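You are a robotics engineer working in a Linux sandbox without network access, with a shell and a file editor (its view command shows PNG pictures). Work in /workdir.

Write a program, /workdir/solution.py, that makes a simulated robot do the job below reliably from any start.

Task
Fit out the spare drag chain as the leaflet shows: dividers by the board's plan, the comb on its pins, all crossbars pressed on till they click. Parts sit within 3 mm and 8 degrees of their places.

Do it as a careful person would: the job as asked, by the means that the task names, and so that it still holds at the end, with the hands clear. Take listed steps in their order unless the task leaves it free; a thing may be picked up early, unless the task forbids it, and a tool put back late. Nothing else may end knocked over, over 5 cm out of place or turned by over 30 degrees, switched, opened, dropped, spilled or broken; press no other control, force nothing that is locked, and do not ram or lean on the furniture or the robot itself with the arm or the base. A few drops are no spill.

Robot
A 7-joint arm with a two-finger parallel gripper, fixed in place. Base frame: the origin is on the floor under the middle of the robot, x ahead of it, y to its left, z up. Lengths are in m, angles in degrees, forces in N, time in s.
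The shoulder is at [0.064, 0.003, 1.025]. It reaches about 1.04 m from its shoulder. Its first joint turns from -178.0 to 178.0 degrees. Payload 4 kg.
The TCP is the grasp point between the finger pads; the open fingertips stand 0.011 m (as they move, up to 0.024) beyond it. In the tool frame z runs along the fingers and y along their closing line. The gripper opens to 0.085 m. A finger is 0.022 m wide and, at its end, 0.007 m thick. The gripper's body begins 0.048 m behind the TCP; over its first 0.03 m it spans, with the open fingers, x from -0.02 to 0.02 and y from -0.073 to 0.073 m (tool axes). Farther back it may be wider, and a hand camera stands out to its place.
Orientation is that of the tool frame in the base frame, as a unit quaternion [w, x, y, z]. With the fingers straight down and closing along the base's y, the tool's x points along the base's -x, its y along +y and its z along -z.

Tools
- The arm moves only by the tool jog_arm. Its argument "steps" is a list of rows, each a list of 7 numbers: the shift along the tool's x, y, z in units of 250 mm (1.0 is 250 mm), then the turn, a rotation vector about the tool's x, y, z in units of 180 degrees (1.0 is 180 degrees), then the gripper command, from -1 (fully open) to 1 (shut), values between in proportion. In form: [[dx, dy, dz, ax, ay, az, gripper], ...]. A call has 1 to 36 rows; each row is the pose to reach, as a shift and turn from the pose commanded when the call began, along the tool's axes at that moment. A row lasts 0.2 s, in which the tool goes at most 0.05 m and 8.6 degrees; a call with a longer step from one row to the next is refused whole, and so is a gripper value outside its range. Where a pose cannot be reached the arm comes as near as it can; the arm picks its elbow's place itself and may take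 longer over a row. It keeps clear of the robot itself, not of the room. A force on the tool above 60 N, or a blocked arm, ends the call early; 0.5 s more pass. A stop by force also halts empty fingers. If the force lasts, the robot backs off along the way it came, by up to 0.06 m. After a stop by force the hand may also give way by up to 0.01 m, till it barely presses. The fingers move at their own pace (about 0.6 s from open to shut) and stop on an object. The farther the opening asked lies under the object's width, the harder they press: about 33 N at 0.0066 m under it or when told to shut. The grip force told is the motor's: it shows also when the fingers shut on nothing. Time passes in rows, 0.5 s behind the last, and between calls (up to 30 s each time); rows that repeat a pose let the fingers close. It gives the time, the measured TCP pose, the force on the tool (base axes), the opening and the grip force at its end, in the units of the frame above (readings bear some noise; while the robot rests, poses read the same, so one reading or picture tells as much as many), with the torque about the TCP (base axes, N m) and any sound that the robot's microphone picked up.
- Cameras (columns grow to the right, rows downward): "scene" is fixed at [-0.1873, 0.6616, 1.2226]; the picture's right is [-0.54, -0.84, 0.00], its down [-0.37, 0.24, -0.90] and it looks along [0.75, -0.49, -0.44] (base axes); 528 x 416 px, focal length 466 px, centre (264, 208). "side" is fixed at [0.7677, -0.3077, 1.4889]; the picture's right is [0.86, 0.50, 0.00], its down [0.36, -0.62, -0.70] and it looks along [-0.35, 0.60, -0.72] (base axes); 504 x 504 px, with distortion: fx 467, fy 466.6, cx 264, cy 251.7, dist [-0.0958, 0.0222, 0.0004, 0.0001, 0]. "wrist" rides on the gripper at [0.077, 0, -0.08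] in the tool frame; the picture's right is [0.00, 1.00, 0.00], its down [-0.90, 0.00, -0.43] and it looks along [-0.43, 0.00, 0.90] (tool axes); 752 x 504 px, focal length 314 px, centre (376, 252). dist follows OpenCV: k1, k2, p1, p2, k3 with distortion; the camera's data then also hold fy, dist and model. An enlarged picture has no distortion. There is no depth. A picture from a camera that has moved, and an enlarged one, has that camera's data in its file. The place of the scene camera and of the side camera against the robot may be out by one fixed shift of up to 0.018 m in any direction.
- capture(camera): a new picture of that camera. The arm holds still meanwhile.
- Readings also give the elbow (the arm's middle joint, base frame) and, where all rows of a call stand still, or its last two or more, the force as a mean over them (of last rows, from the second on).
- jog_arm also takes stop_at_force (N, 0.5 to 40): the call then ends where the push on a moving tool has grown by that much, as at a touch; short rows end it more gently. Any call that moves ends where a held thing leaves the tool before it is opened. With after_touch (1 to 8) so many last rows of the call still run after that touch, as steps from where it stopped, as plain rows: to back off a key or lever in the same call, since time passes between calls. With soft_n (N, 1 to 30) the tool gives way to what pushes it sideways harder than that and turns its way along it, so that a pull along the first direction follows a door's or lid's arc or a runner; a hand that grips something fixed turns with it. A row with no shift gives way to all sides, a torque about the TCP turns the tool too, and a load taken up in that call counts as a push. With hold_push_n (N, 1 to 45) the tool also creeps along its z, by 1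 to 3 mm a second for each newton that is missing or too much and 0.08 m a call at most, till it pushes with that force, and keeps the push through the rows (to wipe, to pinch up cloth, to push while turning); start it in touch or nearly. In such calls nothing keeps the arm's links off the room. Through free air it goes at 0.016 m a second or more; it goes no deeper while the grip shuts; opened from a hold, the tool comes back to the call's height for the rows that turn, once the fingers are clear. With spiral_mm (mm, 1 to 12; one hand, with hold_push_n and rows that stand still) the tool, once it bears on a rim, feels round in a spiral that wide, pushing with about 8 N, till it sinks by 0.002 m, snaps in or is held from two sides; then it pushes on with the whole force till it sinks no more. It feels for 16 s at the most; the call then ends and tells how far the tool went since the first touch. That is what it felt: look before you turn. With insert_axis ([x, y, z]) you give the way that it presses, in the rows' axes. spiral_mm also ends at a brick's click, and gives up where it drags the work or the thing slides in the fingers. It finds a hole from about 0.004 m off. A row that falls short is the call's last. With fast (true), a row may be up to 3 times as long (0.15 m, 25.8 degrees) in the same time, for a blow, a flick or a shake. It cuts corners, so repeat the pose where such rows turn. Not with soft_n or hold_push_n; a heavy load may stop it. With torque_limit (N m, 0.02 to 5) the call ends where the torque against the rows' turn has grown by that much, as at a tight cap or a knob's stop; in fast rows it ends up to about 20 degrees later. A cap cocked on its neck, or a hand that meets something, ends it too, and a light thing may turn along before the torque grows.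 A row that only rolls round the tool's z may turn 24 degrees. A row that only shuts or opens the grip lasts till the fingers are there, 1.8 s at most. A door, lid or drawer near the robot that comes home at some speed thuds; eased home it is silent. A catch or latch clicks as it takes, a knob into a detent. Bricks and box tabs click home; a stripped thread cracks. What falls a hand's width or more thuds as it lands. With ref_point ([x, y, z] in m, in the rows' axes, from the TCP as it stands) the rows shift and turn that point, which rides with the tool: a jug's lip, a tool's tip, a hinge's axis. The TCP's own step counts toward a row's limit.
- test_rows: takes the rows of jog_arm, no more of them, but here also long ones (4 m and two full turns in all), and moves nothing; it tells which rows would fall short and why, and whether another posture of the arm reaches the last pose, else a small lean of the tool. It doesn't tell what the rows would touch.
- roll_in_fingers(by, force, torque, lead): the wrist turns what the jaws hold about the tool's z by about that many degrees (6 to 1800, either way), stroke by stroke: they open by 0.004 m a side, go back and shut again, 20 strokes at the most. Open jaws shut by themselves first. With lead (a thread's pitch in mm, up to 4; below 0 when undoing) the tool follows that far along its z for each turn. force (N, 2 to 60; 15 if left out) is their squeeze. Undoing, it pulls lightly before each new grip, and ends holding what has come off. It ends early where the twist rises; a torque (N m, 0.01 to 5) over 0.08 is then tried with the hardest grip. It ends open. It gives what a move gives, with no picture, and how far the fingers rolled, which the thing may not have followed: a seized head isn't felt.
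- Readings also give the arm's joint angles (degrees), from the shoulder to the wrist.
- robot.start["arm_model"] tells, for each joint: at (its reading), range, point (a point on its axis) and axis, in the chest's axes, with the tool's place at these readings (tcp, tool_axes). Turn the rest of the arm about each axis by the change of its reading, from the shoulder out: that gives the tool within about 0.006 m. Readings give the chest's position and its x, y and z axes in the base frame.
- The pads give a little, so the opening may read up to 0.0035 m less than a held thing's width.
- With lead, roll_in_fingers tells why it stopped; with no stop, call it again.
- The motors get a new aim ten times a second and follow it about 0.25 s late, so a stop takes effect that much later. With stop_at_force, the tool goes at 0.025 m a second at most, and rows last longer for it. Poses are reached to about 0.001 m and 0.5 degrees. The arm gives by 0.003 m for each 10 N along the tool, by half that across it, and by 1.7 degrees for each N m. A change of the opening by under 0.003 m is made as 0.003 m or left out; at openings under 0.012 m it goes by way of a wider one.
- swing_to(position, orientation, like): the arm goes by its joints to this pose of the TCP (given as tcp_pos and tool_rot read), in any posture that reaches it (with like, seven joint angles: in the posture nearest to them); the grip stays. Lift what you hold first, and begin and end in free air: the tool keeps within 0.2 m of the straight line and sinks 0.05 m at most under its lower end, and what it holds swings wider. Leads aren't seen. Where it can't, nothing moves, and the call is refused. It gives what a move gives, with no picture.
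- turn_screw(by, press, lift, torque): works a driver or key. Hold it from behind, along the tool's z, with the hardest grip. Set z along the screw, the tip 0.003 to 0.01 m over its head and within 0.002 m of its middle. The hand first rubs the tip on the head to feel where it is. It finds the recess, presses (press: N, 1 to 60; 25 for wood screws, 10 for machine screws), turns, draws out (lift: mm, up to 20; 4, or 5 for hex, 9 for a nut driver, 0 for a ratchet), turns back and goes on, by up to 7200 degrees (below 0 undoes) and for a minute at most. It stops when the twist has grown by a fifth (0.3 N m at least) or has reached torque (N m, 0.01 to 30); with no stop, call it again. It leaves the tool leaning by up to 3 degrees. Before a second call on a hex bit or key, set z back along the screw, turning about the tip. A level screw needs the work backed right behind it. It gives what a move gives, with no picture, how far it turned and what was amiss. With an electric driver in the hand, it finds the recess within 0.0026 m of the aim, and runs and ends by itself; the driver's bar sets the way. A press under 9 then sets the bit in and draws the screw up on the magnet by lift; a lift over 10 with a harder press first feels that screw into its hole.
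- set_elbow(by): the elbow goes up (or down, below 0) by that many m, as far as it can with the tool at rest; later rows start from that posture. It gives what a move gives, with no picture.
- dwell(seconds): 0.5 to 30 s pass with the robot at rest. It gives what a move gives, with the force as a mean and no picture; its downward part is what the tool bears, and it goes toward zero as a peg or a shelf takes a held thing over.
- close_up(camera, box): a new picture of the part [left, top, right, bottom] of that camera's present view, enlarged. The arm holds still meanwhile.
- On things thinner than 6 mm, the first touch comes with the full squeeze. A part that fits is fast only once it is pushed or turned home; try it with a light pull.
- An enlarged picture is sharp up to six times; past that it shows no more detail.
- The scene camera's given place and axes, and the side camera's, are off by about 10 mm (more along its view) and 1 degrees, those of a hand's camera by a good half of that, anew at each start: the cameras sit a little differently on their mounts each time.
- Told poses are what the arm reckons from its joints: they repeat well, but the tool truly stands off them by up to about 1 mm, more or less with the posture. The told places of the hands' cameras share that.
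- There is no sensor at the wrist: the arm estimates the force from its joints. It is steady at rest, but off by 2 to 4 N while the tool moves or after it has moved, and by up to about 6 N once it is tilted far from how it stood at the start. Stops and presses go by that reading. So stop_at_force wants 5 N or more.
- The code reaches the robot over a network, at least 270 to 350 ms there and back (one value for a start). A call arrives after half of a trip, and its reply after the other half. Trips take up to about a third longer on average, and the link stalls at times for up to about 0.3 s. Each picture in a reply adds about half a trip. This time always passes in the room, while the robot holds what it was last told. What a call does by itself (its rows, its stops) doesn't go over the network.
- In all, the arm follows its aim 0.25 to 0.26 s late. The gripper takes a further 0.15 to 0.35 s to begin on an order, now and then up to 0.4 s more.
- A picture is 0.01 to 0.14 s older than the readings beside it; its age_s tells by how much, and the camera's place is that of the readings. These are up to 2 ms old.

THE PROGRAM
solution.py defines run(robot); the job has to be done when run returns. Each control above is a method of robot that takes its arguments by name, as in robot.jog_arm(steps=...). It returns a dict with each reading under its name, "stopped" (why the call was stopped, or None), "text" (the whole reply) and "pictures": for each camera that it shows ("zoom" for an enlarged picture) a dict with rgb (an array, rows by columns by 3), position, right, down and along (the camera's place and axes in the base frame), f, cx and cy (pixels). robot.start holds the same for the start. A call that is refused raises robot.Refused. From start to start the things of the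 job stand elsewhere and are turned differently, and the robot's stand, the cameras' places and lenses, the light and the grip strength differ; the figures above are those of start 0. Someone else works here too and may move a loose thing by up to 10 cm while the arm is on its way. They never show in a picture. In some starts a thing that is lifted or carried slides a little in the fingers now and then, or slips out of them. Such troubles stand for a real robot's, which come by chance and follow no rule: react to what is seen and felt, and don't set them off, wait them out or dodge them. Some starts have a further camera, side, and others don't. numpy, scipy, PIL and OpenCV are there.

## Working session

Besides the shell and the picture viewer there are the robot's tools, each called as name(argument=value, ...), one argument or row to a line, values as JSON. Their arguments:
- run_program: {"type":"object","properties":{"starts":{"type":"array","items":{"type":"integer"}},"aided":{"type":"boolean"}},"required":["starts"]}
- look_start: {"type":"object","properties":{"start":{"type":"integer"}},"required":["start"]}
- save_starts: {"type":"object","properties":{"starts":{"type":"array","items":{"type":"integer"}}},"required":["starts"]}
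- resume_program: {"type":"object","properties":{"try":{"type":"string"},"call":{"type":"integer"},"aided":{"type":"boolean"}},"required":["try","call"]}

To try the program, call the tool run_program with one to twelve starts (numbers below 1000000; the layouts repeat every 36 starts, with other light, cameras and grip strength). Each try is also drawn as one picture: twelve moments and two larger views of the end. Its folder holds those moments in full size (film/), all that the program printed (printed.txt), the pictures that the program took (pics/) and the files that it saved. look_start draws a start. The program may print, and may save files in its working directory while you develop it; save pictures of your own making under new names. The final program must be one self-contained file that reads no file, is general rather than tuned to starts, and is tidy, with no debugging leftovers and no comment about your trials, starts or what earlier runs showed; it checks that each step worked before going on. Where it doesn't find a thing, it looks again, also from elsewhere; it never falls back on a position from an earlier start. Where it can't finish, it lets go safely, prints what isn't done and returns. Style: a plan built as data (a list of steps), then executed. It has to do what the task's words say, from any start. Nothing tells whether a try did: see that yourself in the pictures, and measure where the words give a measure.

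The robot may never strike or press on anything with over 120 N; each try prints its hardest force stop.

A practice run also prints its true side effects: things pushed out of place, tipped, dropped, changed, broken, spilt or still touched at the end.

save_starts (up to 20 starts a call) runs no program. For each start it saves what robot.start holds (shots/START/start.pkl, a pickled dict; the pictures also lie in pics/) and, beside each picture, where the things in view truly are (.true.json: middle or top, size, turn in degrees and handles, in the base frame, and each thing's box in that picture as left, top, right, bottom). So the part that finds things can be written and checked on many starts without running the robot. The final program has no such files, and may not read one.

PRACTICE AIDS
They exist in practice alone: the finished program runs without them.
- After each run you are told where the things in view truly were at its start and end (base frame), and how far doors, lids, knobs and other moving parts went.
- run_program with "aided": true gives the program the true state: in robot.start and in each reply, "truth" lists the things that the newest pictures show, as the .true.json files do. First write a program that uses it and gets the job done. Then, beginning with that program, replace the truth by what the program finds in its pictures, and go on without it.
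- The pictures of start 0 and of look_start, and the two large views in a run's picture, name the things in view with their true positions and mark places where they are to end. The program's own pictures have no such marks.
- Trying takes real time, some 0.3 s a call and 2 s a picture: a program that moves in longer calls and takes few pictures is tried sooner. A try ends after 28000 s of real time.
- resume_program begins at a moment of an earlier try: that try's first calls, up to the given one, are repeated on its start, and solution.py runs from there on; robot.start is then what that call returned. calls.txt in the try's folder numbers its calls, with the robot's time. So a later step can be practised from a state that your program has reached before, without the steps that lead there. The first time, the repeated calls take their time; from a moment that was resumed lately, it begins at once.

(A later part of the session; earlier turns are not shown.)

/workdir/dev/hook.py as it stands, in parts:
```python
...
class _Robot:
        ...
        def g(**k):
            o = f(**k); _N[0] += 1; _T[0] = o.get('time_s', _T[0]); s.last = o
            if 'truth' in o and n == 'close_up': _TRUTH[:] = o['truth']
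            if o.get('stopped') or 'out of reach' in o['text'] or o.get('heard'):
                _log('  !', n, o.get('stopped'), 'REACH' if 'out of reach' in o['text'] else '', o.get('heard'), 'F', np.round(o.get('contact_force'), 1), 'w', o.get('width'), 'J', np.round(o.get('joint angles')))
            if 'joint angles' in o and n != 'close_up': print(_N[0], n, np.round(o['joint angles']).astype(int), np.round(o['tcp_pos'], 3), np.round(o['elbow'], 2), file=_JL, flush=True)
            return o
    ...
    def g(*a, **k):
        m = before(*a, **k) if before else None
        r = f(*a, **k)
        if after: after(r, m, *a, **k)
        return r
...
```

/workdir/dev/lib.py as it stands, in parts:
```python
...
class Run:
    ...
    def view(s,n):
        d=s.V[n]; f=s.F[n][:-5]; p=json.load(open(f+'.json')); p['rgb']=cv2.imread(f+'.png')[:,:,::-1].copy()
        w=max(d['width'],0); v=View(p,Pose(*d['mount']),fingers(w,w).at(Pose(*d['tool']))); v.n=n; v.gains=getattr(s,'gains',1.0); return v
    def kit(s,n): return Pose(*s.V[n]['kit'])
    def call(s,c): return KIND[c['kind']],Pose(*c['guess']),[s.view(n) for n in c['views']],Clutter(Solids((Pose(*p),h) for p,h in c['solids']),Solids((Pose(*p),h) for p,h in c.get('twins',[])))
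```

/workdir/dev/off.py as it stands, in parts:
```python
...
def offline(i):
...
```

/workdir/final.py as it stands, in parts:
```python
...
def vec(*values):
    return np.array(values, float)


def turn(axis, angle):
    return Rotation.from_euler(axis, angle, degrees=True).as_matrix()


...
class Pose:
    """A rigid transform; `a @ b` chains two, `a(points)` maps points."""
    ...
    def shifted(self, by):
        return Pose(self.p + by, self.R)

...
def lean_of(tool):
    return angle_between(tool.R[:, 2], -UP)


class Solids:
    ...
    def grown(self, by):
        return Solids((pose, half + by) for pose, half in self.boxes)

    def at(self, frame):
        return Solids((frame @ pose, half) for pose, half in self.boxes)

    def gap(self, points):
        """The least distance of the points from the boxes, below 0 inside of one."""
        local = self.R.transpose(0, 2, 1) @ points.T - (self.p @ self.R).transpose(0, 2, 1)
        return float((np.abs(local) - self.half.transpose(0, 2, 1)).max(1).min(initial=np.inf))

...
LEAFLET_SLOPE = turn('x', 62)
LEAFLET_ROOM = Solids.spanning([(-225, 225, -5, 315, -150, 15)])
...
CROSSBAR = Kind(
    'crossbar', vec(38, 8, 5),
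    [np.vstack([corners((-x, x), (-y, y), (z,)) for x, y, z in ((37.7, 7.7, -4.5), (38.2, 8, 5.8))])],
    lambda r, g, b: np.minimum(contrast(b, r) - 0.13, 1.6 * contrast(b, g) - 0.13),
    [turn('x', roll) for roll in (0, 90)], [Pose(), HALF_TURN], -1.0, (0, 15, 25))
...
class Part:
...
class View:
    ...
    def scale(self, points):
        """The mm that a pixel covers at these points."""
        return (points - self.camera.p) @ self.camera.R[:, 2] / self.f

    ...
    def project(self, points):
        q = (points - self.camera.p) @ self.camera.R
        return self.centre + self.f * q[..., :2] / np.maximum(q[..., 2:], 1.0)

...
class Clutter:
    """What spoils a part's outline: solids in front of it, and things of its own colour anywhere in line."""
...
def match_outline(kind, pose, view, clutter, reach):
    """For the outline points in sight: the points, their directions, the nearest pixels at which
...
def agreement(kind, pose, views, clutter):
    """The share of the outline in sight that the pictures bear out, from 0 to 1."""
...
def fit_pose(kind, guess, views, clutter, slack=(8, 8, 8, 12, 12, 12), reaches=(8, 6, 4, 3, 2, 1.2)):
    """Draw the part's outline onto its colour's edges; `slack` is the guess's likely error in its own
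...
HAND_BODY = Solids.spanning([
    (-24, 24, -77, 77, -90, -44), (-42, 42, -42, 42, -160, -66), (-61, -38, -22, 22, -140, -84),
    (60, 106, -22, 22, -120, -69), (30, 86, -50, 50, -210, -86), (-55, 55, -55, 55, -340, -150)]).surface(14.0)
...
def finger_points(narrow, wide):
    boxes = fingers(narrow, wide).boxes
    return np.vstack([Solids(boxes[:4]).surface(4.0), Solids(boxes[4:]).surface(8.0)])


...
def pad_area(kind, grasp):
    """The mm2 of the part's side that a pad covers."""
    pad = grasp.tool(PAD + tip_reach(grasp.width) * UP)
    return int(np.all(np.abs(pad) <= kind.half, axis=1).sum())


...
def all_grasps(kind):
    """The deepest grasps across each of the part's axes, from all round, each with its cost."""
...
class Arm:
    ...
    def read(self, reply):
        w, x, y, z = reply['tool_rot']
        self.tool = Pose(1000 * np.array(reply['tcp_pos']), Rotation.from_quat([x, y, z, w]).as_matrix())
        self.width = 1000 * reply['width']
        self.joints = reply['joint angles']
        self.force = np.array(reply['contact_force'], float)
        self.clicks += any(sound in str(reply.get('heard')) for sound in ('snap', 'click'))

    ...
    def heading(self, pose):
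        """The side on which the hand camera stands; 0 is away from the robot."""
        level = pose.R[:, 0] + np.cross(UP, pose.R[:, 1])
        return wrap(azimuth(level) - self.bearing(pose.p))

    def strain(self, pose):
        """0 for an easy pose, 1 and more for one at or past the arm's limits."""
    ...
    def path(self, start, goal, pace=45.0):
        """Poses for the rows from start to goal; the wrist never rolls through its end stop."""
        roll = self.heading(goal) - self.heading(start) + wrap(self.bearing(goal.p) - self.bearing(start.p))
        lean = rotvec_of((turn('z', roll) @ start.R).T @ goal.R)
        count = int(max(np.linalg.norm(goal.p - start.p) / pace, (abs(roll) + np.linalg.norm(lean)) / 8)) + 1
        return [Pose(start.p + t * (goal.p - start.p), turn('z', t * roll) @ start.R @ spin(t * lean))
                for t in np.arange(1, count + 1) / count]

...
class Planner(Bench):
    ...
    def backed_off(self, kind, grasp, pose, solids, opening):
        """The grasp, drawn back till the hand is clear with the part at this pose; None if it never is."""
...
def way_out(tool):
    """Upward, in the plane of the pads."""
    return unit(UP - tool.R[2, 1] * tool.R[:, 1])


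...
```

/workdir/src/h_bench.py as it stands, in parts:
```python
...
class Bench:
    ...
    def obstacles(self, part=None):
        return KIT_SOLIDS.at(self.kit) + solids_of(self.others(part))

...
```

```bash
cd /workdir && cat > dev/t19.py <<'EOF'
exec(open('dev/lib.py').read())
def slide_seen(kind, pose, view, clutter, way, reach=6.0):
    points, normals, edge, found = match_outline(kind, pose, view, clutter, reach)
    pixels = view.project(pose(points))
    rate = ((view.project(pose(points) + way) - pixels) * normals).sum(1)
    telling = found & (np.abs(rate) * view.scale(pose.p) > 0.25)
    s = ((edge - pixels) * normals).sum(1)[telling] / rate[telling]
    return s, rate[telling]
for d in sorted(sum((glob.glob(f'runs/{a}_start*') for a in sys.argv[1:]),[])):
    if not os.path.exists(d+'/dev.pkl'): continue
    R=Run(d[5:]); last=None
    for c in R.C:
        if c['by']=='pick': last=c
        if c['by']=='measure_hold' and last:
            n=c['views'][0]; v=R.V[n]; tool=Pose(*v['tool']); kind,g,(view,),S=R.call(c)
            near=lambda T,p: min((t for t in T if kind.name in t['name']),key=lambda t:np.linalg.norm(1000*np.array(t['centre'])-p),default=None)
            t=near(v['truth'],g.p); pk=Pose(*last['pose']); tp=near(R.V[last['views'][0]]['truth'],pk.p); last=None
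            if not t or not tp: continue
            true=-((1000*np.array(t['centre'])-g.p)-(1000*np.array(tp['centre'])-pk.p))[2]
            way=-way_out(tool); s,r=slide_seen(kind,g,view,S,way)
            m=lambda x: np.round(np.median(x),1) if len(x) else None
            est=np.median(s) if len(s) else 0
            S2=Clutter(S.solids+view.hand.grown(1.5),S.twins)
            print(d[5:].ljust(12),n,kind.name[:4],'w',round(v['width']),'lean',round(lean_of(tool)),'true',round(true,1),'est',m(s),'| fwd',m(s[r>0]),(r>0).sum(),'back',m(s[r<0]),(r<0).sum(),'merit',round(agreement(kind,g,[view],S2),2),round(agreement(kind,g.shifted(est*way),[view],S2),2),'***' if abs(true-est)>2 else '', 'SLIDE' if true>2 else '')
EOF
OMP_NUM_THREADS=1 python3 dev/t19.py 022 021 > /tmp/t19.txt; sort -k3,3 -k5,5n -s /tmp/t19.txt
```

```text
022_start10  338 comb w 16 lean 0 true 0.1 est -0.0 | fwd -0.3 24 back -0.0 15 merit 0.84 0.84  
022_start17  213 comb w 16 lean 0 true -0.0 est 2.4 | fwd 2.5 24 back 2.0 14 merit 0.28 0.56 *** 
022_start34  191 comb w 16 lean 5 true -0.9 est -0.2 | fwd -0.3 24 back -0.1 15 merit 0.79 0.79  
022_start35  274 comb w 16 lean 0 true 4.2 est 5.0 | fwd 5.2 24 back 4.5 16 merit 0.45 0.86  SLIDE
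022_start7   243 comb w 16 lean 5 true -0.4 est -0.8 | fwd -0.9 24 back -0.1 15 merit 0.88 0.86  
022_start9   215 comb w 16 lean 15 true -0.2 est -0.3 | fwd -0.3 26 back 0.2 11 merit 0.69 0.7  
022_start10  372 cros w 16 lean 0 true -0.4 est 0.7 | fwd 1.0 13 back 0.3 11 merit 0.92 0.93  
022_start10  404 cros w 16 lean 0 true -0.4 est 1.7 | fwd 2.1 13 back 0.0 11 merit 0.79 0.73 *** 
022_start10  441 cros w 16 lean 0 true -1.7 est 0.8 | fwd 1.1 13 back -1.2 11 merit 0.61 0.59 *** 
022_start10  522 cros w 16 lean 0 true -1.6 est 0.4 | fwd 0.9 13 back -0.6 11 merit 0.77 0.72 *** 
022_start10  567 cros w 16 lean 0 true -1.3 est -0.6 | fwd -0.7 13 back -0.4 11 merit 0.89 0.94  
022_start17  245 cros w 16 lean 0 true -1.5 est 0.3 | fwd 0.4 13 back 0.3 11 merit 0.72 0.72  
022_start17  277 cros w 16 lean 5 true -0.7 est 1.3 | fwd 1.4 12 back 0.6 11 merit 0.61 0.64  
022_start17  314 cros w 16 lean 0 true 2.1 est 2.0 | fwd 1.9 13 back 2.1 11 merit 0.56 0.73  SLIDE
022_start17  351 cros w 16 lean 5 true -0.1 est 1.8 | fwd 2.0 13 back 1.3 11 merit 0.48 0.65  
022_start17  384 cros w 16 lean 15 true -0.1 est 1.3 | fwd None 0 back 1.3 12 merit 0.61 0.68  
022_start34  226 cros w 16 lean 0 true 0.2 est 4.9 | fwd 5.1 13 back 1.5 11 merit 0.61 0.48 *** 
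022_start34  255 cros w 16 lean 0 true -0.2 est 0.5 | fwd 0.4 13 back 0.5 11 merit 0.91 0.94  
022_start34  291 cros w 16 lean 10 true 0.6 est 1.6 | fwd None 0 back 1.6 11 merit 0.57 0.65  
022_start34  324 cros w 16 lean 5 true 0.1 est -0.8 | fwd -0.9 13 back 0.6 10 merit 0.59 0.61  
022_start34  356 cros w 16 lean 5 true -1.5 est 5.0 | fwd 5.2 13 back 2.0 11 merit 0.55 0.47 *** 
022_start34  397 cros w 16 lean 0 true 0.9 est 4.6 | fwd 4.9 13 back 3.1 11 merit 0.36 0.37 *** 
022_start35  306 cros w 16 lean 0 true -0.7 est -0.3 | fwd 0.4 13 back -0.5 11 merit 0.86 0.87  
022_start35  340 cros w 16 lean 0 true -0.2 est 0.6 | fwd 0.4 13 back 0.8 11 merit 0.85 0.94  
022_start35  377 cros w 16 lean 0 true 0.3 est 3.5 | fwd 4.6 13 back 1.8 11 merit 0.6 0.62 *** 
022_start35  414 cros w 16 lean 5 true -0.6 est 3.3 | fwd 3.6 12 back 0.8 11 merit 0.69 0.67 *** 
022_start35  445 cros w 16 lean 15 true -0.6 est 3.0 | fwd None 0 back 3.0 12 merit 0.5 0.51 *** 
022_start35  534 cros w 16 lean 0 true -1.1 est 2.4 | fwd 2.6 13 back 0.2 11 merit 0.74 0.7 *** 
022_start7   286 cros w 16 lean 0 true -0.2 est -0.8 | fwd -0.9 13 back -0.3 11 merit 0.85 0.82  
022_start7   316 cros w 16 lean 0 true -0.7 est -0.9 | fwd -1.1 13 back -0.0 11 merit 0.89 0.88  
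022_start7   357 cros w 16 lean 0 true 0.0 est 1.0 | fwd 0.9 13 back 1.1 11 merit 0.78 0.92  
022_start7   394 cros w 16 lean 0 true 0.6 est 2.1 | fwd 2.6 13 back 1.2 11 merit 0.67 0.77  
022_start7   445 cros w 16 lean 5 true -0.4 est 0.2 | fwd 0.2 13 back 0.2 11 merit 0.91 0.91  
022_start7   505 cros w 16 lean 0 true -0.9 est 0.1 | fwd 0.0 13 back 0.2 11 merit 0.96 0.96  
022_start9   261 cros w 16 lean 0 true -1.5 est 3.3 | fwd 3.7 13 back 0.5 11 merit 0.38 0.46 *** 
022_start9   291 cros w 16 lean 0 true -0.8 est 2.0 | fwd 2.2 13 back 0.6 11 merit 0.45 0.52 *** 
022_start9   328 cros w 16 lean 0 true -0.5 est 0.7 | fwd 0.7 13 back 0.6 11 merit 0.7 0.74  
022_start9   365 cros w 16 lean 0 true -1.1 est 0.4 | fwd 0.7 13 back -0.3 11 merit 0.83 0.8  
022_start9   395 cros w 16 lean 5 true 0.7 est 2.4 | fwd None 0 back 2.4 11 merit 0.18 0.34  
022_start9   435 cros w 16 lean 0 true -0.9 est 2.2 | fwd 2.9 13 back 0.9 11 merit 0.5 0.58 *** 
022_start10  475 cros w 76 lean 5 true 1.3 est 0.9 | fwd 2.0 57 back 0.8 82 merit 0.47 0.82  
022_start35  487 cros w 76 lean 15 true -1.2 est -0.3 | fwd -2.3 55 back 0.1 75 merit 0.65 0.66  
022_start35  512 cros w 76 lean 25 true -2.0 est -1.5 | fwd -1.3 61 back -1.7 63 merit 0.03 0.9  
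022_start7   425 cros w 76 lean 15 true -0.7 est -2.4 | fwd -2.6 58 back -1.3 70 merit 0.07 0.53  
022_start10  36 divi w 4 lean 5 true 5.7 est 4.3 | fwd 3.9 1 back 4.8 1 merit 0.07 0.21  SLIDE
022_start10  143 divi w 4 lean 0 true -0.7 est -0.7 | fwd -1.2 1 back -0.2 1 merit 0.13 0.12  
022_start10  234 divi w 4 lean 0 true -0.8 est -0.1 | fwd -0.3 1 back 0.0 2 merit 0.24 0.24  
022_start10  260 divi w 4 lean 0 true 0.3 est -0.4 | fwd -1.0 1 back 0.3 1 merit 0.23 0.17  
022_start10  286 divi w 4 lean 0 true -0.6 est -0.9 | fwd -1.8 1 back 0.1 1 merit 0.15 0.13  
022_start17  36 divi w 4 lean 0 true -0.8 est 0.5 | fwd -1.1 1 back 0.5 2 merit 0.23 0.2  
022_start17  87 divi w 4 lean 0 true -0.7 est 0.3 | fwd -0.4 1 back 1.0 1 merit 0.25 0.24  
022_start17  113 divi w 4 lean 0 true -2.0 est -0.3 | fwd -1.8 1 back -0.2 2 merit 0.18 0.2  
022_start17  139 divi w 4 lean 0 true -0.4 est -0.2 | fwd -1.1 1 back 0.7 1 merit 0.19 0.2  
022_start34  37 divi w 4 lean 0 true -0.8 est -1.1 | fwd -1.1 1 back None 0 merit 0.08 0.09  
022_start34  89 divi w 4 lean 0 true -0.6 est -1.8 | fwd -1.8 1 back None 0 merit 0.09 0.12  
022_start34  113 divi w 4 lean 1 true -0.7 est 0.0 | fwd -1.0 1 back 1.1 1 merit 0.16 0.16  
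022_start34  139 divi w 4 lean 0 true -0.2 est -0.5 | fwd -0.5 1 back None 0 merit 0.12 0.13  
022_start35  36 divi w 4 lean 15 true -0.2 est 2.4 | fwd None 0 back 2.4 2 merit 0.63 0.57 *** 
022_start35  160 divi w 4 lean 10 true 2.2 est 3.0 | fwd 1.4 1 back 3.0 2 merit 0.34 0.37  SLIDE
022_start35  186 divi w 4 lean 0 true -0.8 est 0.2 | fwd -1.0 1 back 0.2 2 merit 0.28 0.27  
022_start35  212 divi w 4 lean 0 true 3.1 est 3.5 | fwd 1.6 1 back 3.6 2 merit 0.22 0.36  SLIDE
022_start7   37 divi w 4 lean 0 true -0.7 est -0.1 | fwd -1.0 1 back 0.8 1 merit 0.21 0.22  
022_start7   106 divi w 4 lean 0 true -0.2 est 0.2 | fwd -0.8 1 back 1.2 1 merit 0.24 0.23  
022_start7   130 divi w 4 lean 0 true -0.7 est -0.1 | fwd -1.0 1 back 0.8 1 merit 0.28 0.29  
022_start7   156 divi w 4 lean 0 true -1.7 est -1.7 | fwd -2.9 1 back -0.5 1 merit 0.12 0.15  
022_start9   36 divi w 4 lean 10 true -0.8 est -1.7 | fwd -3.3 1 back -0.2 1 merit 0.1 0.13  
022_start9   109 divi w 4 lean 0 true 0.4 est 0.5 | fwd -0.4 1 back 0.6 2 merit 0.24 0.23  
022_start9   133 divi w 4 lean 0 true -1.1 est -0.2 | fwd -1.0 1 back -0.1 2 merit 0.24 0.24  
022_start9   158 divi w 4 lean 0 true -0.4 est -0.4 | fwd -1.7 1 back -0.3 2 merit 0.19 0.2  
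022_start10  169 divi w 24 lean 0 true -1.0 est -0.8 | fwd -0.8 14 back None 0 merit 0.73 0.93  
022_start10  209 divi w 24 lean 0 true 0.3 est -0.3 | fwd -0.3 14 back None 0 merit 0.92 0.92  
022_start10  312 divi w 24 lean 0 true -0.8 est -0.6 | fwd -0.6 14 back None 0 merit 0.77 0.93  
022_start17  61 divi w 24 lean 0 true -1.4 est -2.0 | fwd -2.0 14 back -1.7 1 merit 0.12 0.92  
022_start17  187 divi w 24 lean 0 true 2.5 est 1.9 | fwd 1.9 14 back 2.7 1 merit 0.14 0.97  SLIDE
022_start34  63 divi w 24 lean 0 true 0.1 est -1.0 | fwd -1.0 14 back -0.7 2 merit 0.57 0.93  
022_start34  165 divi w 24 lean 0 true -2.0 est -0.5 | fwd -0.5 14 back -1.2 2 merit 0.78 0.93  
022_start35  61 divi w 24 lean 0 true -0.6 est -0.9 | fwd -0.9 14 back -2.2 1 merit 0.55 0.93  
022_start35  134 divi w 24 lean 0 true -0.8 est -2.2 | fwd -2.2 14 back -1.7 1 merit 0.04 0.93  
022_start35  238 divi w 24 lean 0 true -2.2 est -0.7 | fwd -0.7 14 back -0.6 1 merit 0.71 0.93  
022_start7   63 divi w 24 lean 0 true -0.5 est 0.7 | fwd 0.7 14 back -0.9 2 merit 0.72 0.92  
022_start9   60 divi w 24 lean 0 true -1.3 est -3.0 | fwd -3.1 14 back -1.4 1 merit 0.01 0.92  
022_start9   184 divi w 24 lean 0 true -1.7 est -2.8 | fwd -2.8 14 back 1.2 1 merit 0.02 0.92  
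022_start7   182 divi w 25 lean 0 true -0.7 est 1.4 | fwd 1.4 14 back -1.0 1 merit 0.45 0.95 *** 
```

```bash
cd /workdir && cat > dev/t19.py <<'EOF'
exec(open('dev/lib.py').read())
for d in sorted(sum((glob.glob(f'runs/{a}_start*') for a in sys.argv[1:]),[])):
    if not os.path.exists(d+'/dev.pkl'): continue
    R=Run(d[5:]); last=None
    for c in R.C:
        if c['by']=='pick': last=c
        if c['by']=='measure_hold' and last:
            n=c['views'][0]; v=R.V[n]; tool=Pose(*v['tool']); kind,g,(view,),S=R.call(c)
            near=lambda T,p: min((t for t in T if kind.name in t['name']),key=lambda t:np.linalg.norm(1000*np.array(t['centre'])-p),default=None)
            t=near(v['truth'],g.p); pk=Pose(*last['pose']); tp=near(R.V[last['views'][0]]['truth'],pk.p); last=None
            if not t or not tp: continue
            true=((1000*np.array(t['centre'])-g.p)-(1000*np.array(tp['centre'])-pk.p))
            way=-way_out(tool); side=np.cross(tool.R[:,1],way)
            S2=Clutter(S.solids+view.hand.grown(vec(0,1.5,0)),S.twins) if v['width']>20 else S
            slack=np.concatenate([0.7+20*np.abs(way@g.R)**2,[0.3]*3])
            p,m=fit_pose(kind,g,[view],S2,slack,(8,5,3,2))
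            q=p.p-g.p
            print(d[5:].ljust(12),n,kind.name[:4],'w',round(v['width']),'lean',round(lean_of(tool)),'true',round(true@way,1),round(true@side,1),'est',round(q@way,1),round(q@side,1),'merit',round(agreement(kind,g,[view],S2),2),round(m,2),'***' if abs((true-q)@way)>2 else '', 'SLIDE' if true@way>2 else '')
EOF
OMP_NUM_THREADS=1 python3 dev/t19.py 022 017 014 > /tmp/t19.txt; wc -l /tmp/t19.txt;  sort -k3,3 -k5,5n -s /tmp/t19.txt | awk '$9>1.5 || $12>1.3 || $NF=="***" || $16<0.5'
```

```text
246 /tmp/t19.txt
014_start3   184 comb w 16 lean 0 true 0.6 0.6 est 1.7 0.0 merit 0.32 0.82  
017_start13  194 comb w 16 lean 0 true 0.8 -0.2 est 2.1 -0.2 merit 0.49 0.8  
022_start17  213 comb w 16 lean 0 true -0.0 0.8 est 1.5 0.5 merit 0.37 0.86  
022_start35  274 comb w 16 lean 0 true 4.2 1.2 est 4.2 0.5 merit 0.41 0.76  SLIDE
014_start23  192 comb w 26 lean 0 true 0.7 0.1 est 1.4 -0.2 merit 0.29 0.89  
014_start1   241 cros w 16 lean 0 true 0.5 1.1 est 1.4 0.8 merit 0.58 0.8  
014_start14  219 cros w 16 lean 15 true 0.1 0.9 est 1.5 1.2 merit 0.65 0.84  
014_start14  404 cros w 16 lean 0 true -1.4 0.7 est 1.1 1.6 merit 0.53 0.79 *** 
014_start2   253 cros w 16 lean 0 true -1.7 -0.2 est 0.4 0.2 merit 0.47 0.77 *** 
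014_start2   319 cros w 16 lean 0 true 1.8 1.7 est 3.7 1.8 merit 0.29 0.83  
014_start2   387 cros w 16 lean 5 true 0.2 -0.3 est 1.4 1.3 merit 0.33 0.76  
014_start2   419 cros w 16 lean 0 true 0.1 -0.2 est 1.5 0.1 merit 0.52 0.78  
014_start5   211 cros w 16 lean 0 true 0.5 0.5 est 1.8 1.0 merit 0.52 0.77  
014_start5   379 cros w 16 lean 10 true -0.8 0.2 est 1.9 0.7 merit 0.53 0.76 *** 
017_start13  228 cros w 16 lean 0 true 0.3 -0.8 est 2.4 0.1 merit 0.53 0.8 *** 
017_start13  282 cros w 16 lean 0 true -0.6 -1.0 est 1.5 -0.1 merit 0.59 0.81 *** 
017_start13  319 cros w 16 lean 0 true -0.3 -0.1 est 2.1 0.1 merit 0.44 0.78 *** 
017_start13  385 cros w 16 lean 0 true -0.6 0.3 est 1.7 1.0 merit 0.37 0.78 *** 
017_start13  426 cros w 16 lean 0 true -1.4 0.3 est 0.7 0.3 merit 0.59 0.77 *** 
017_start2   233 cros w 16 lean 0 true -0.5 1.0 est 1.4 0.9 merit 0.19 0.85  
017_start2   265 cros w 16 lean 0 true 1.7 -0.6 est 2.6 0.7 merit 0.49 0.8  
017_start2   341 cros w 16 lean 0 true -0.0 0.0 est 1.9 0.2 merit 0.33 0.76  
017_start2   371 cros w 16 lean 0 true 0.9 -0.9 est 2.0 0.0 merit 0.46 0.78  
017_start2   431 cros w 16 lean 0 true 4.1 -0.5 est 6.3 0.1 merit 0.34 0.75 *** SLIDE
017_start28  246 cros w 16 lean 0 true -1.7 1.0 est 0.8 0.7 merit 0.15 0.86 *** 
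017_start28  560 cros w 16 lean 1 true -0.2 1.3 est 1.4 0.6 merit 0.06 0.86  
017_start35  381 cros w 16 lean 5 true 0.1 0.2 est 1.5 0.8 merit 0.53 0.76  
022_start17  314 cros w 16 lean 0 true 2.1 -1.4 est 2.2 -0.1 merit 0.52 0.83  SLIDE
022_start34  356 cros w 16 lean 5 true -1.5 0.3 est 0.9 1.6 merit 0.56 0.8 *** 
022_start34  397 cros w 16 lean 0 true 0.9 0.1 est 2.5 0.8 merit 0.33 0.91  
014_start14  349 cros w 76 lean 35 true 1.3 -1.5 est 2.4 -8.4 merit 0.52 0.93  
017_start28  540 cros w 76 lean 15 true -0.4 -0.5 est 1.5 -0.2 merit 0.65 0.98  
022_start35  487 cros w 76 lean 15 true -1.2 -1.4 est 3.4 -1.7 merit 0.65 0.92 *** 
014_start2   137 divi w 4 lean 15 true 0.3 -0.9 est 1.8 -0.2 merit 0.79 0.86  
014_start3   132 divi w 4 lean 20 true -0.5 -0.5 est 1.5 -0.2 merit 0.56 0.63 *** 
014_start5   57 divi w 4 lean 10 true -0.8 0.5 est 1.6 -0.1 merit 0.62 0.72 *** 
014_start5   133 divi w 4 lean 20 true -1.2 0.8 est 2.9 -0.1 merit 0.45 0.85 *** 
014_start5   159 divi w 4 lean 0 true -0.7 0.2 est 1.6 -0.1 merit 0.58 0.7 *** 
017_start2   89 divi w 4 lean 10 true 0.5 1.0 est 2.4 -0.1 merit 0.79 0.87  
017_start28  37 divi w 4 lean 15 true 0.3 -0.1 est 2.7 -0.1 merit 0.58 0.89 *** 
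017_start35  40 divi w 4 lean 15 true -0.4 0.5 est 2.0 -0.0 merit 0.5 0.69 *** 
017_start35  92 divi w 4 lean 10 true -0.3 0.8 est 1.8 -0.0 merit 0.39 0.84 *** 
017_start35  138 divi w 4 lean 0 true 0.2 0.8 est 1.5 -0.0 merit 0.3 0.84  
022_start10  36 divi w 4 lean 5 true 5.7 -0.5 est 5.0 -0.0 merit 0.31 0.58  SLIDE
022_start35  36 divi w 4 lean 15 true -0.2 0.5 est 2.6 -0.1 merit 0.55 0.65 *** 
022_start35  160 divi w 4 lean 10 true 2.2 0.1 est 3.3 -0.1 merit 0.38 0.64  SLIDE
022_start35  212 divi w 4 lean 0 true 3.1 -0.3 est 3.7 -0.1 merit 0.42 0.63  SLIDE
014_start13  186 divi w 24 lean 10 true -0.7 0.5 est 5.0 0.2 merit 0.16 0.5 *** 
022_start17  187 divi w 24 lean 0 true 2.5 -0.3 est 1.8 0.0 merit 0.18 0.98  SLIDE
```

```bash
cd /workdir && grep -h "inspect True divider" runs/022_start{7,34}/log.txt runs/017_start28/log.txt | cut -c1-130; grep -h "is_seen_in divider" runs/02[12]_*/log.txt | sed 's/.*\] *\[\(.*\)\] merit \([0-9.]*\).*/\1 \2/' | awk '{a=sqrt($1*$1+$2*$2+$3*$3); print a, $0}' | sort -n | tail -8; grep -c "push: over aim" runs/022_*/log.txt; grep -h "inspect True cros\|inspect True comb" runs/022_*/log.txt | sed 's/.*pitch \([-0-9.]*\) roll \([-0-9.]*\).*true-est \(.*\)/\1 \2 \3/' | head -60
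```

```text
[26 83s] inspect True divider [-264.9   89.3   16.1] yaw -0.2 pitch -1.5 roll -1.9 [0.97 0.97 0.24]  |true-est [ 0.8  2.1 -0.6] ya
[52 127s] inspect True divider [-215.1  -80.7   16.1] yaw -0.3 pitch -1.6 roll -2.5 [0.92 0.92 0.24]  |true-est [ 1.   1.6 -0.6] y
[78 177s] inspect True divider [-214.7   90.2   16. ] yaw -0.1 pitch -0.0 roll 0.7 [0.96 0.96 0.24]  |true-est [ 0.8  0.5 -0.5] ya
[95 212s] inspect True divider [-215.    89.1   16.1] yaw 1.0 pitch -1.8 roll -2.3 [0.97 0.97 0.24 0.93 0.93 0.24]  |true-est [ 1.
[119 254s] inspect True divider [-265.     4.2   15.7] yaw -0.2 pitch -1.3 roll -2.5 [0.91 0.91 0.24]  |true-est [ 0.1  1.7 -0.3] 
[145 298s] inspect True divider [-215.2    4.2   16. ] yaw -0.3 pitch -1.9 roll -2.7 [0.92 0.92 0.24]  |true-est [ 1.1  1.6 -0.5] 
[171 345s] inspect True divider [-264.8  -80.7   15.7] yaw -0.2 pitch -1.2 roll -2.5 [0.9  0.9  0.24]  |true-est [ 0.5  1.  -0.3] 
[26 83s] inspect True divider [-265.4   89.4   16.8] yaw 0.3 pitch -1.3 roll -1.3 [0.97 0.97 0.23]  |true-est [ 0.5 -1.2 -1. ] yaw
[52 126s] inspect True divider [-215.5  -80.6   16.8] yaw 0.1 pitch -1.3 roll -0.8 [0.95 0.95 0.23]  |true-est [ 0.5 -0.8 -0.9] ya
[78 173s] inspect True divider [-215.1   89.6   16.9] yaw 0.2 pitch -0.9 roll -1.0 [0.98 0.98 0.24]  |true-est [-0.4 -1.3 -1. ] ya
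[104 219s] inspect True divider [-265.5    4.4   16.8] yaw -0.1 pitch -1.2 roll -1.2 [0.97 0.97 0.24]  |true-est [-0.  -1.7 -0.9] 
[128 260s] inspect True divider [-215.3    4.4   16.8] yaw -0.1 pitch -1.2 roll -1.3 [0.95 0.95 0.24]  |true-est [ 0.1 -1.  -0.9] 
[154 306s] inspect True divider [-265.6  -80.7   16.6] yaw 0.1 pitch -1.3 roll -1.1 [0.97 0.97 0.23]  |true-est [ 0.3 -1.5 -0.8] y
[26 80s] inspect True divider [-265.3   89.4   15.6] yaw -0.3 pitch -1.6 roll -2.0 [0.95 0.95 0.24]  |true-est [ 1.   0.9 -0.5] ya
[52 124s] inspect True divider [-215.1  -80.5   15.5] yaw -0.2 pitch -1.1 roll -1.1 [0.97 0.97 0.24]  |true-est [ 0.9  0.4 -0.4] y
[88 180s] inspect True divider [-215.2   89.2   15.4] yaw -0.3 pitch -1.6 roll -2.1 [0.97 0.97 0.25]  |true-est [ 1.8  1.  -0.3] y
[114 224s] inspect True divider [-265.2    4.2   15.7] yaw -0.3 pitch -1.3 roll -2.2 [0.91 0.91 0.24]  |true-est [ 1.6  0.5 -0.6] 
[139 267s] inspect True divider [-215.2    4.1   16.1] yaw -0.3 pitch -1.7 roll -2.2 [0.94 0.94 0.24]  |true-est [ 1.1  0.6 -1.1] 
[163 310s] inspect True divider [-265.   -80.7   15.9] yaw -0.2 pitch -1.1 roll -1.1 [0.98 0.98 0.24]  |true-est [ 1.4  0.6 -0.8] 
1.97484 -1.9  0.5 -0.2 0.94
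2.17256 -1.8  1.2 -0.2 0.93
2.26716  2.1 -0.3 -0.8 0.88
2.27596 -1.9  1.1 -0.6 0.96
2.36008 -2.   1.1 -0.6 0.93
2.42487 -2.2  1.   0.2 0.94
2.47386 -2.   1.4 -0.4 0.96
2.75318 -2.6  0.9  0.1 0.97
runs/022_start10/log.txt:45
runs/022_start17/log.txt:30
runs/022_start34/log.txt:21
runs/022_start35/log.txt:41
runs/022_start7/log.txt:25
runs/022_start9/log.txt:31
-0.0 0.4 [ 0.5  0.  -0.6] yaw -76 tilt 0
0.4 -1.7 [-0.1  0.4 -0.7] yaw -83 tilt 0
-0.0 -0.3 [ 1.1 -0.1 -0.5] yaw -28 tilt 0
-0.3 -0.3 [ 0.   0.2 -0.7] yaw 86 tilt 0
-0.4 5.5 [ 0.6 -0.1 -0.1] yaw -84 tilt 0
-0.0 0.1 [ 0.4  0.1 -0.6] yaw 0 tilt 0
0.3 -1.7 [ 1.1 -0.1 -0.2] yaw 76 tilt 0
0.1 -0.6 [-0.1  0.9 -0.7] yaw -174 tilt 0
0.3 0.6 [-0.9  0.5 -0.7] yaw 0 tilt 0
0.2 0.3 [-1.   0.4 -0.3] yaw 0 tilt 0
-0.4 1.9 [-0.2  0.7  0.9] yaw 45 tilt 0
0.1 0.3 [-0.8  0.  -0.3] yaw -32 tilt 0
-0.0 3.2 [-0.1  0.6 -0.2] yaw 39 tilt 0
-7.5 4.0 [-0.3  1.   1.1] yaw 35 tilt 9
-6.0 12.8 [-0.3  1.5  2. ] yaw 61 tilt 12
-5.8 12.9 [-0.4  1.7  1.4] yaw 61 tilt 12
-5.9 12.9 [-0.5  1.6  1.5] yaw 61 tilt 12
-5.9 12.8 [-0.4  1.7  1.3] yaw 61 tilt 12
-5.8 13.0 [-0.4  1.6  1.4] yaw 61 tilt 12
-6.0 12.6 [-0.4  1.7  1. ] yaw 61 tilt 12
-6.0 12.5 [-0.5  1.7  1. ] yaw 61 tilt 12
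-5.9 12.8 [-0.4  1.5  1.4] yaw 61 tilt 12
-6.0 12.7 [-0.3  1.7  0.8] yaw 61 tilt 12
-5.9 12.8 [-0.3  1.5  1.2] yaw 61 tilt 12
-5.9 12.6 [-0.3  1.7  1.1] yaw 61 tilt 12
0.4 0.2 [-0.1 -1.5  0. ] yaw 54 tilt 0
-0.1 0.6 [-0.9 -0.5 -0.1] yaw 80 tilt 0
0.1 0.2 [-1.1 -0.8 -0. ] yaw 0 tilt 0
10.2 6.1 [-0.5 -0.6  0.1] yaw -115 tilt 11
-0.0 0.5 [-0.9 -0.6 -0.2] yaw 0 tilt 0
5.4 13.4 [-0.6  0.  -0.3] yaw -152 tilt 11
-0.0 -0.7 [-0.9 -0.4 -0.9] yaw 67 tilt 0
0.3 0.3 [-0.5 -0.9 -0.8] yaw -92 tilt 0
0.1 -0.5 [-0.1 -0.8 -0.4] yaw -171 tilt 0
-0.0 -0.1 [ 0.1 -0.8 -0.6] yaw -0 tilt 0
0.3 8.7 [ 0.4 -0.4 -0.7] yaw 127 tilt 0
-0.0 1.0 [ 0.1 -0.9 -0.3] yaw -62 tilt 0
-0.5 3.4 [ 0.  -1.  -0.4] yaw -87 tilt 0
0.2 -84.7 [ 0.5 -1.4 -1.8] yaw -177 tilt 90
0.2 90.1 [ 0.9 -1.3 -1.2] yaw -89 tilt 90
0.0 1.1 [-0.3 -0.8  0.1] yaw -60 tilt 0
0.3 0.6 [ 0.5  0.7 -0.5] yaw 173 tilt 0
0.3 0.6 [-0.   1.1 -0.5] yaw 168 tilt 0
0.0 0.4 [ 0.9  0.2 -0.3] yaw -0 tilt 0
-0.0 0.5 [0.6 0.2 0. ] yaw -0 tilt 0
-0.0 -0.1 [ 0.8  0.4 -0.2] yaw -0 tilt 0
-0.4 2.4 [ 0.4 -0.2  0.2] yaw 3 tilt 0
-9.6 -7.3 [1.  0.8 1.9] yaw -58 tilt 19
-0.0 -1.1 [ 0.1  1.3 -0.1] yaw 120 tilt 0
0.1 1.5 [ 0.3  0.8 -0.1] yaw 11 tilt 0
-0.1 -0.2 [ 0.1  0.4 -0.1] yaw 1 tilt 0
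8.1 -10.8 [-1.1 -0.6 -0. ] yaw -128 tilt 14
-0.1 0.1 [-0.3 -0.7 -0.3] yaw 104 tilt 0
-0.1 -0.3 [-0.8 -0.6 -0.7] yaw 0 tilt 0
-0.1 0.5 [-0.6 -1.4 -0.6] yaw 0 tilt 0
0.0 -0.0 [-0.4 -0.5 -0.4] yaw 0 tilt 0
10.8 9.8 [ 0.  -0.2  0.2] yaw -127 tilt 14
0.1 -1.6 [-0.6  0.1 -0.2] yaw -89 tilt 0
```

```bash
cd /workdir && cat > dev/t20.py <<'EOF'
exec(open('dev/off.py').read())
j=offline(17); j.loose=[]
j.leaflet=j.kit@Pose((-79.6,198.4,-9),turn('z',-6)@LEAFLET_SLOPE)
p=Part(CROSSBAR,j.kit@Pose((224.4,167.7,0.7),turn('z',152)@turn('y',5.9)@turn('x',12.8)),stray=True); j.loose=[p]
solids=j.obstacles(p); print(j.arm.upper_arm,j.arm.forearm,j.arm.hand,j.arm.shoulder,p.pose.p)
for g,c in all_grasps(CROSSBAR):
    t=p.pose@g.tool
    if lean_of(t)<62 and j.arm.strain(t)<1.3 and g.opening-g.width>8:
        b=j.backed_off(CROSSBAR,g,p.pose,solids,g.opening)
        pts=t(np.vstack([finger_points(g.width,g.opening),HAND_BODY]))
        print(g.width,g.opening,'lean',round(lean_of(t)),'strain',round(j.arm.strain(t),2),'head',round(j.arm.heading(t)),'leaflet',round(LEAFLET_ROOM.at(j.leaflet).gap(pts)),'ok',b and pad_area(CROSSBAR,b))
EOF
OMP_NUM_THREADS=1 python3 dev/t20.py
```

```text
420.7384104167339 314.4536213815958 309.50003231017604 [  60.    -0.1 1024.8] [736.93 334.67 749.7 ]
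76.0 85.0 lean 9 strain 1.06 head 171 leaflet -2 ok None
76.0 85.0 lean 9 strain 1.06 head 171 leaflet -2 ok None
76.0 85.0 lean 9 strain 1.06 head -9 leaflet -2 ok None
76.0 85.0 lean 9 strain 1.06 head -9 leaflet -2 ok None
76.0 85.0 lean 14 strain 0.33 head -9 leaflet -2 ok None
76.0 85.0 lean 14 strain 0.33 head -9 leaflet -2 ok None
76.0 85.0 lean 18 strain 0.0 head -9 leaflet -2 ok None
76.0 85.0 lean 18 strain 0.0 head -9 leaflet -2 ok None
76.0 85.0 lean 23 strain 0.0 head -8 leaflet -3 ok None
76.0 85.0 lean 23 strain 0.0 head -8 leaflet -3 ok None
76.0 85.0 lean 28 strain 0.07 head -8 leaflet -3 ok None
76.0 85.0 lean 28 strain 0.07 head -8 leaflet -3 ok None
76.0 85.0 lean 33 strain 0.53 head -8 leaflet -2 ok None
76.0 85.0 lean 33 strain 0.53 head -8 leaflet -2 ok None
76.0 85.0 lean 38 strain 0.84 head -7 leaflet -3 ok None
76.0 85.0 lean 38 strain 0.84 head -7 leaflet -3 ok None
```

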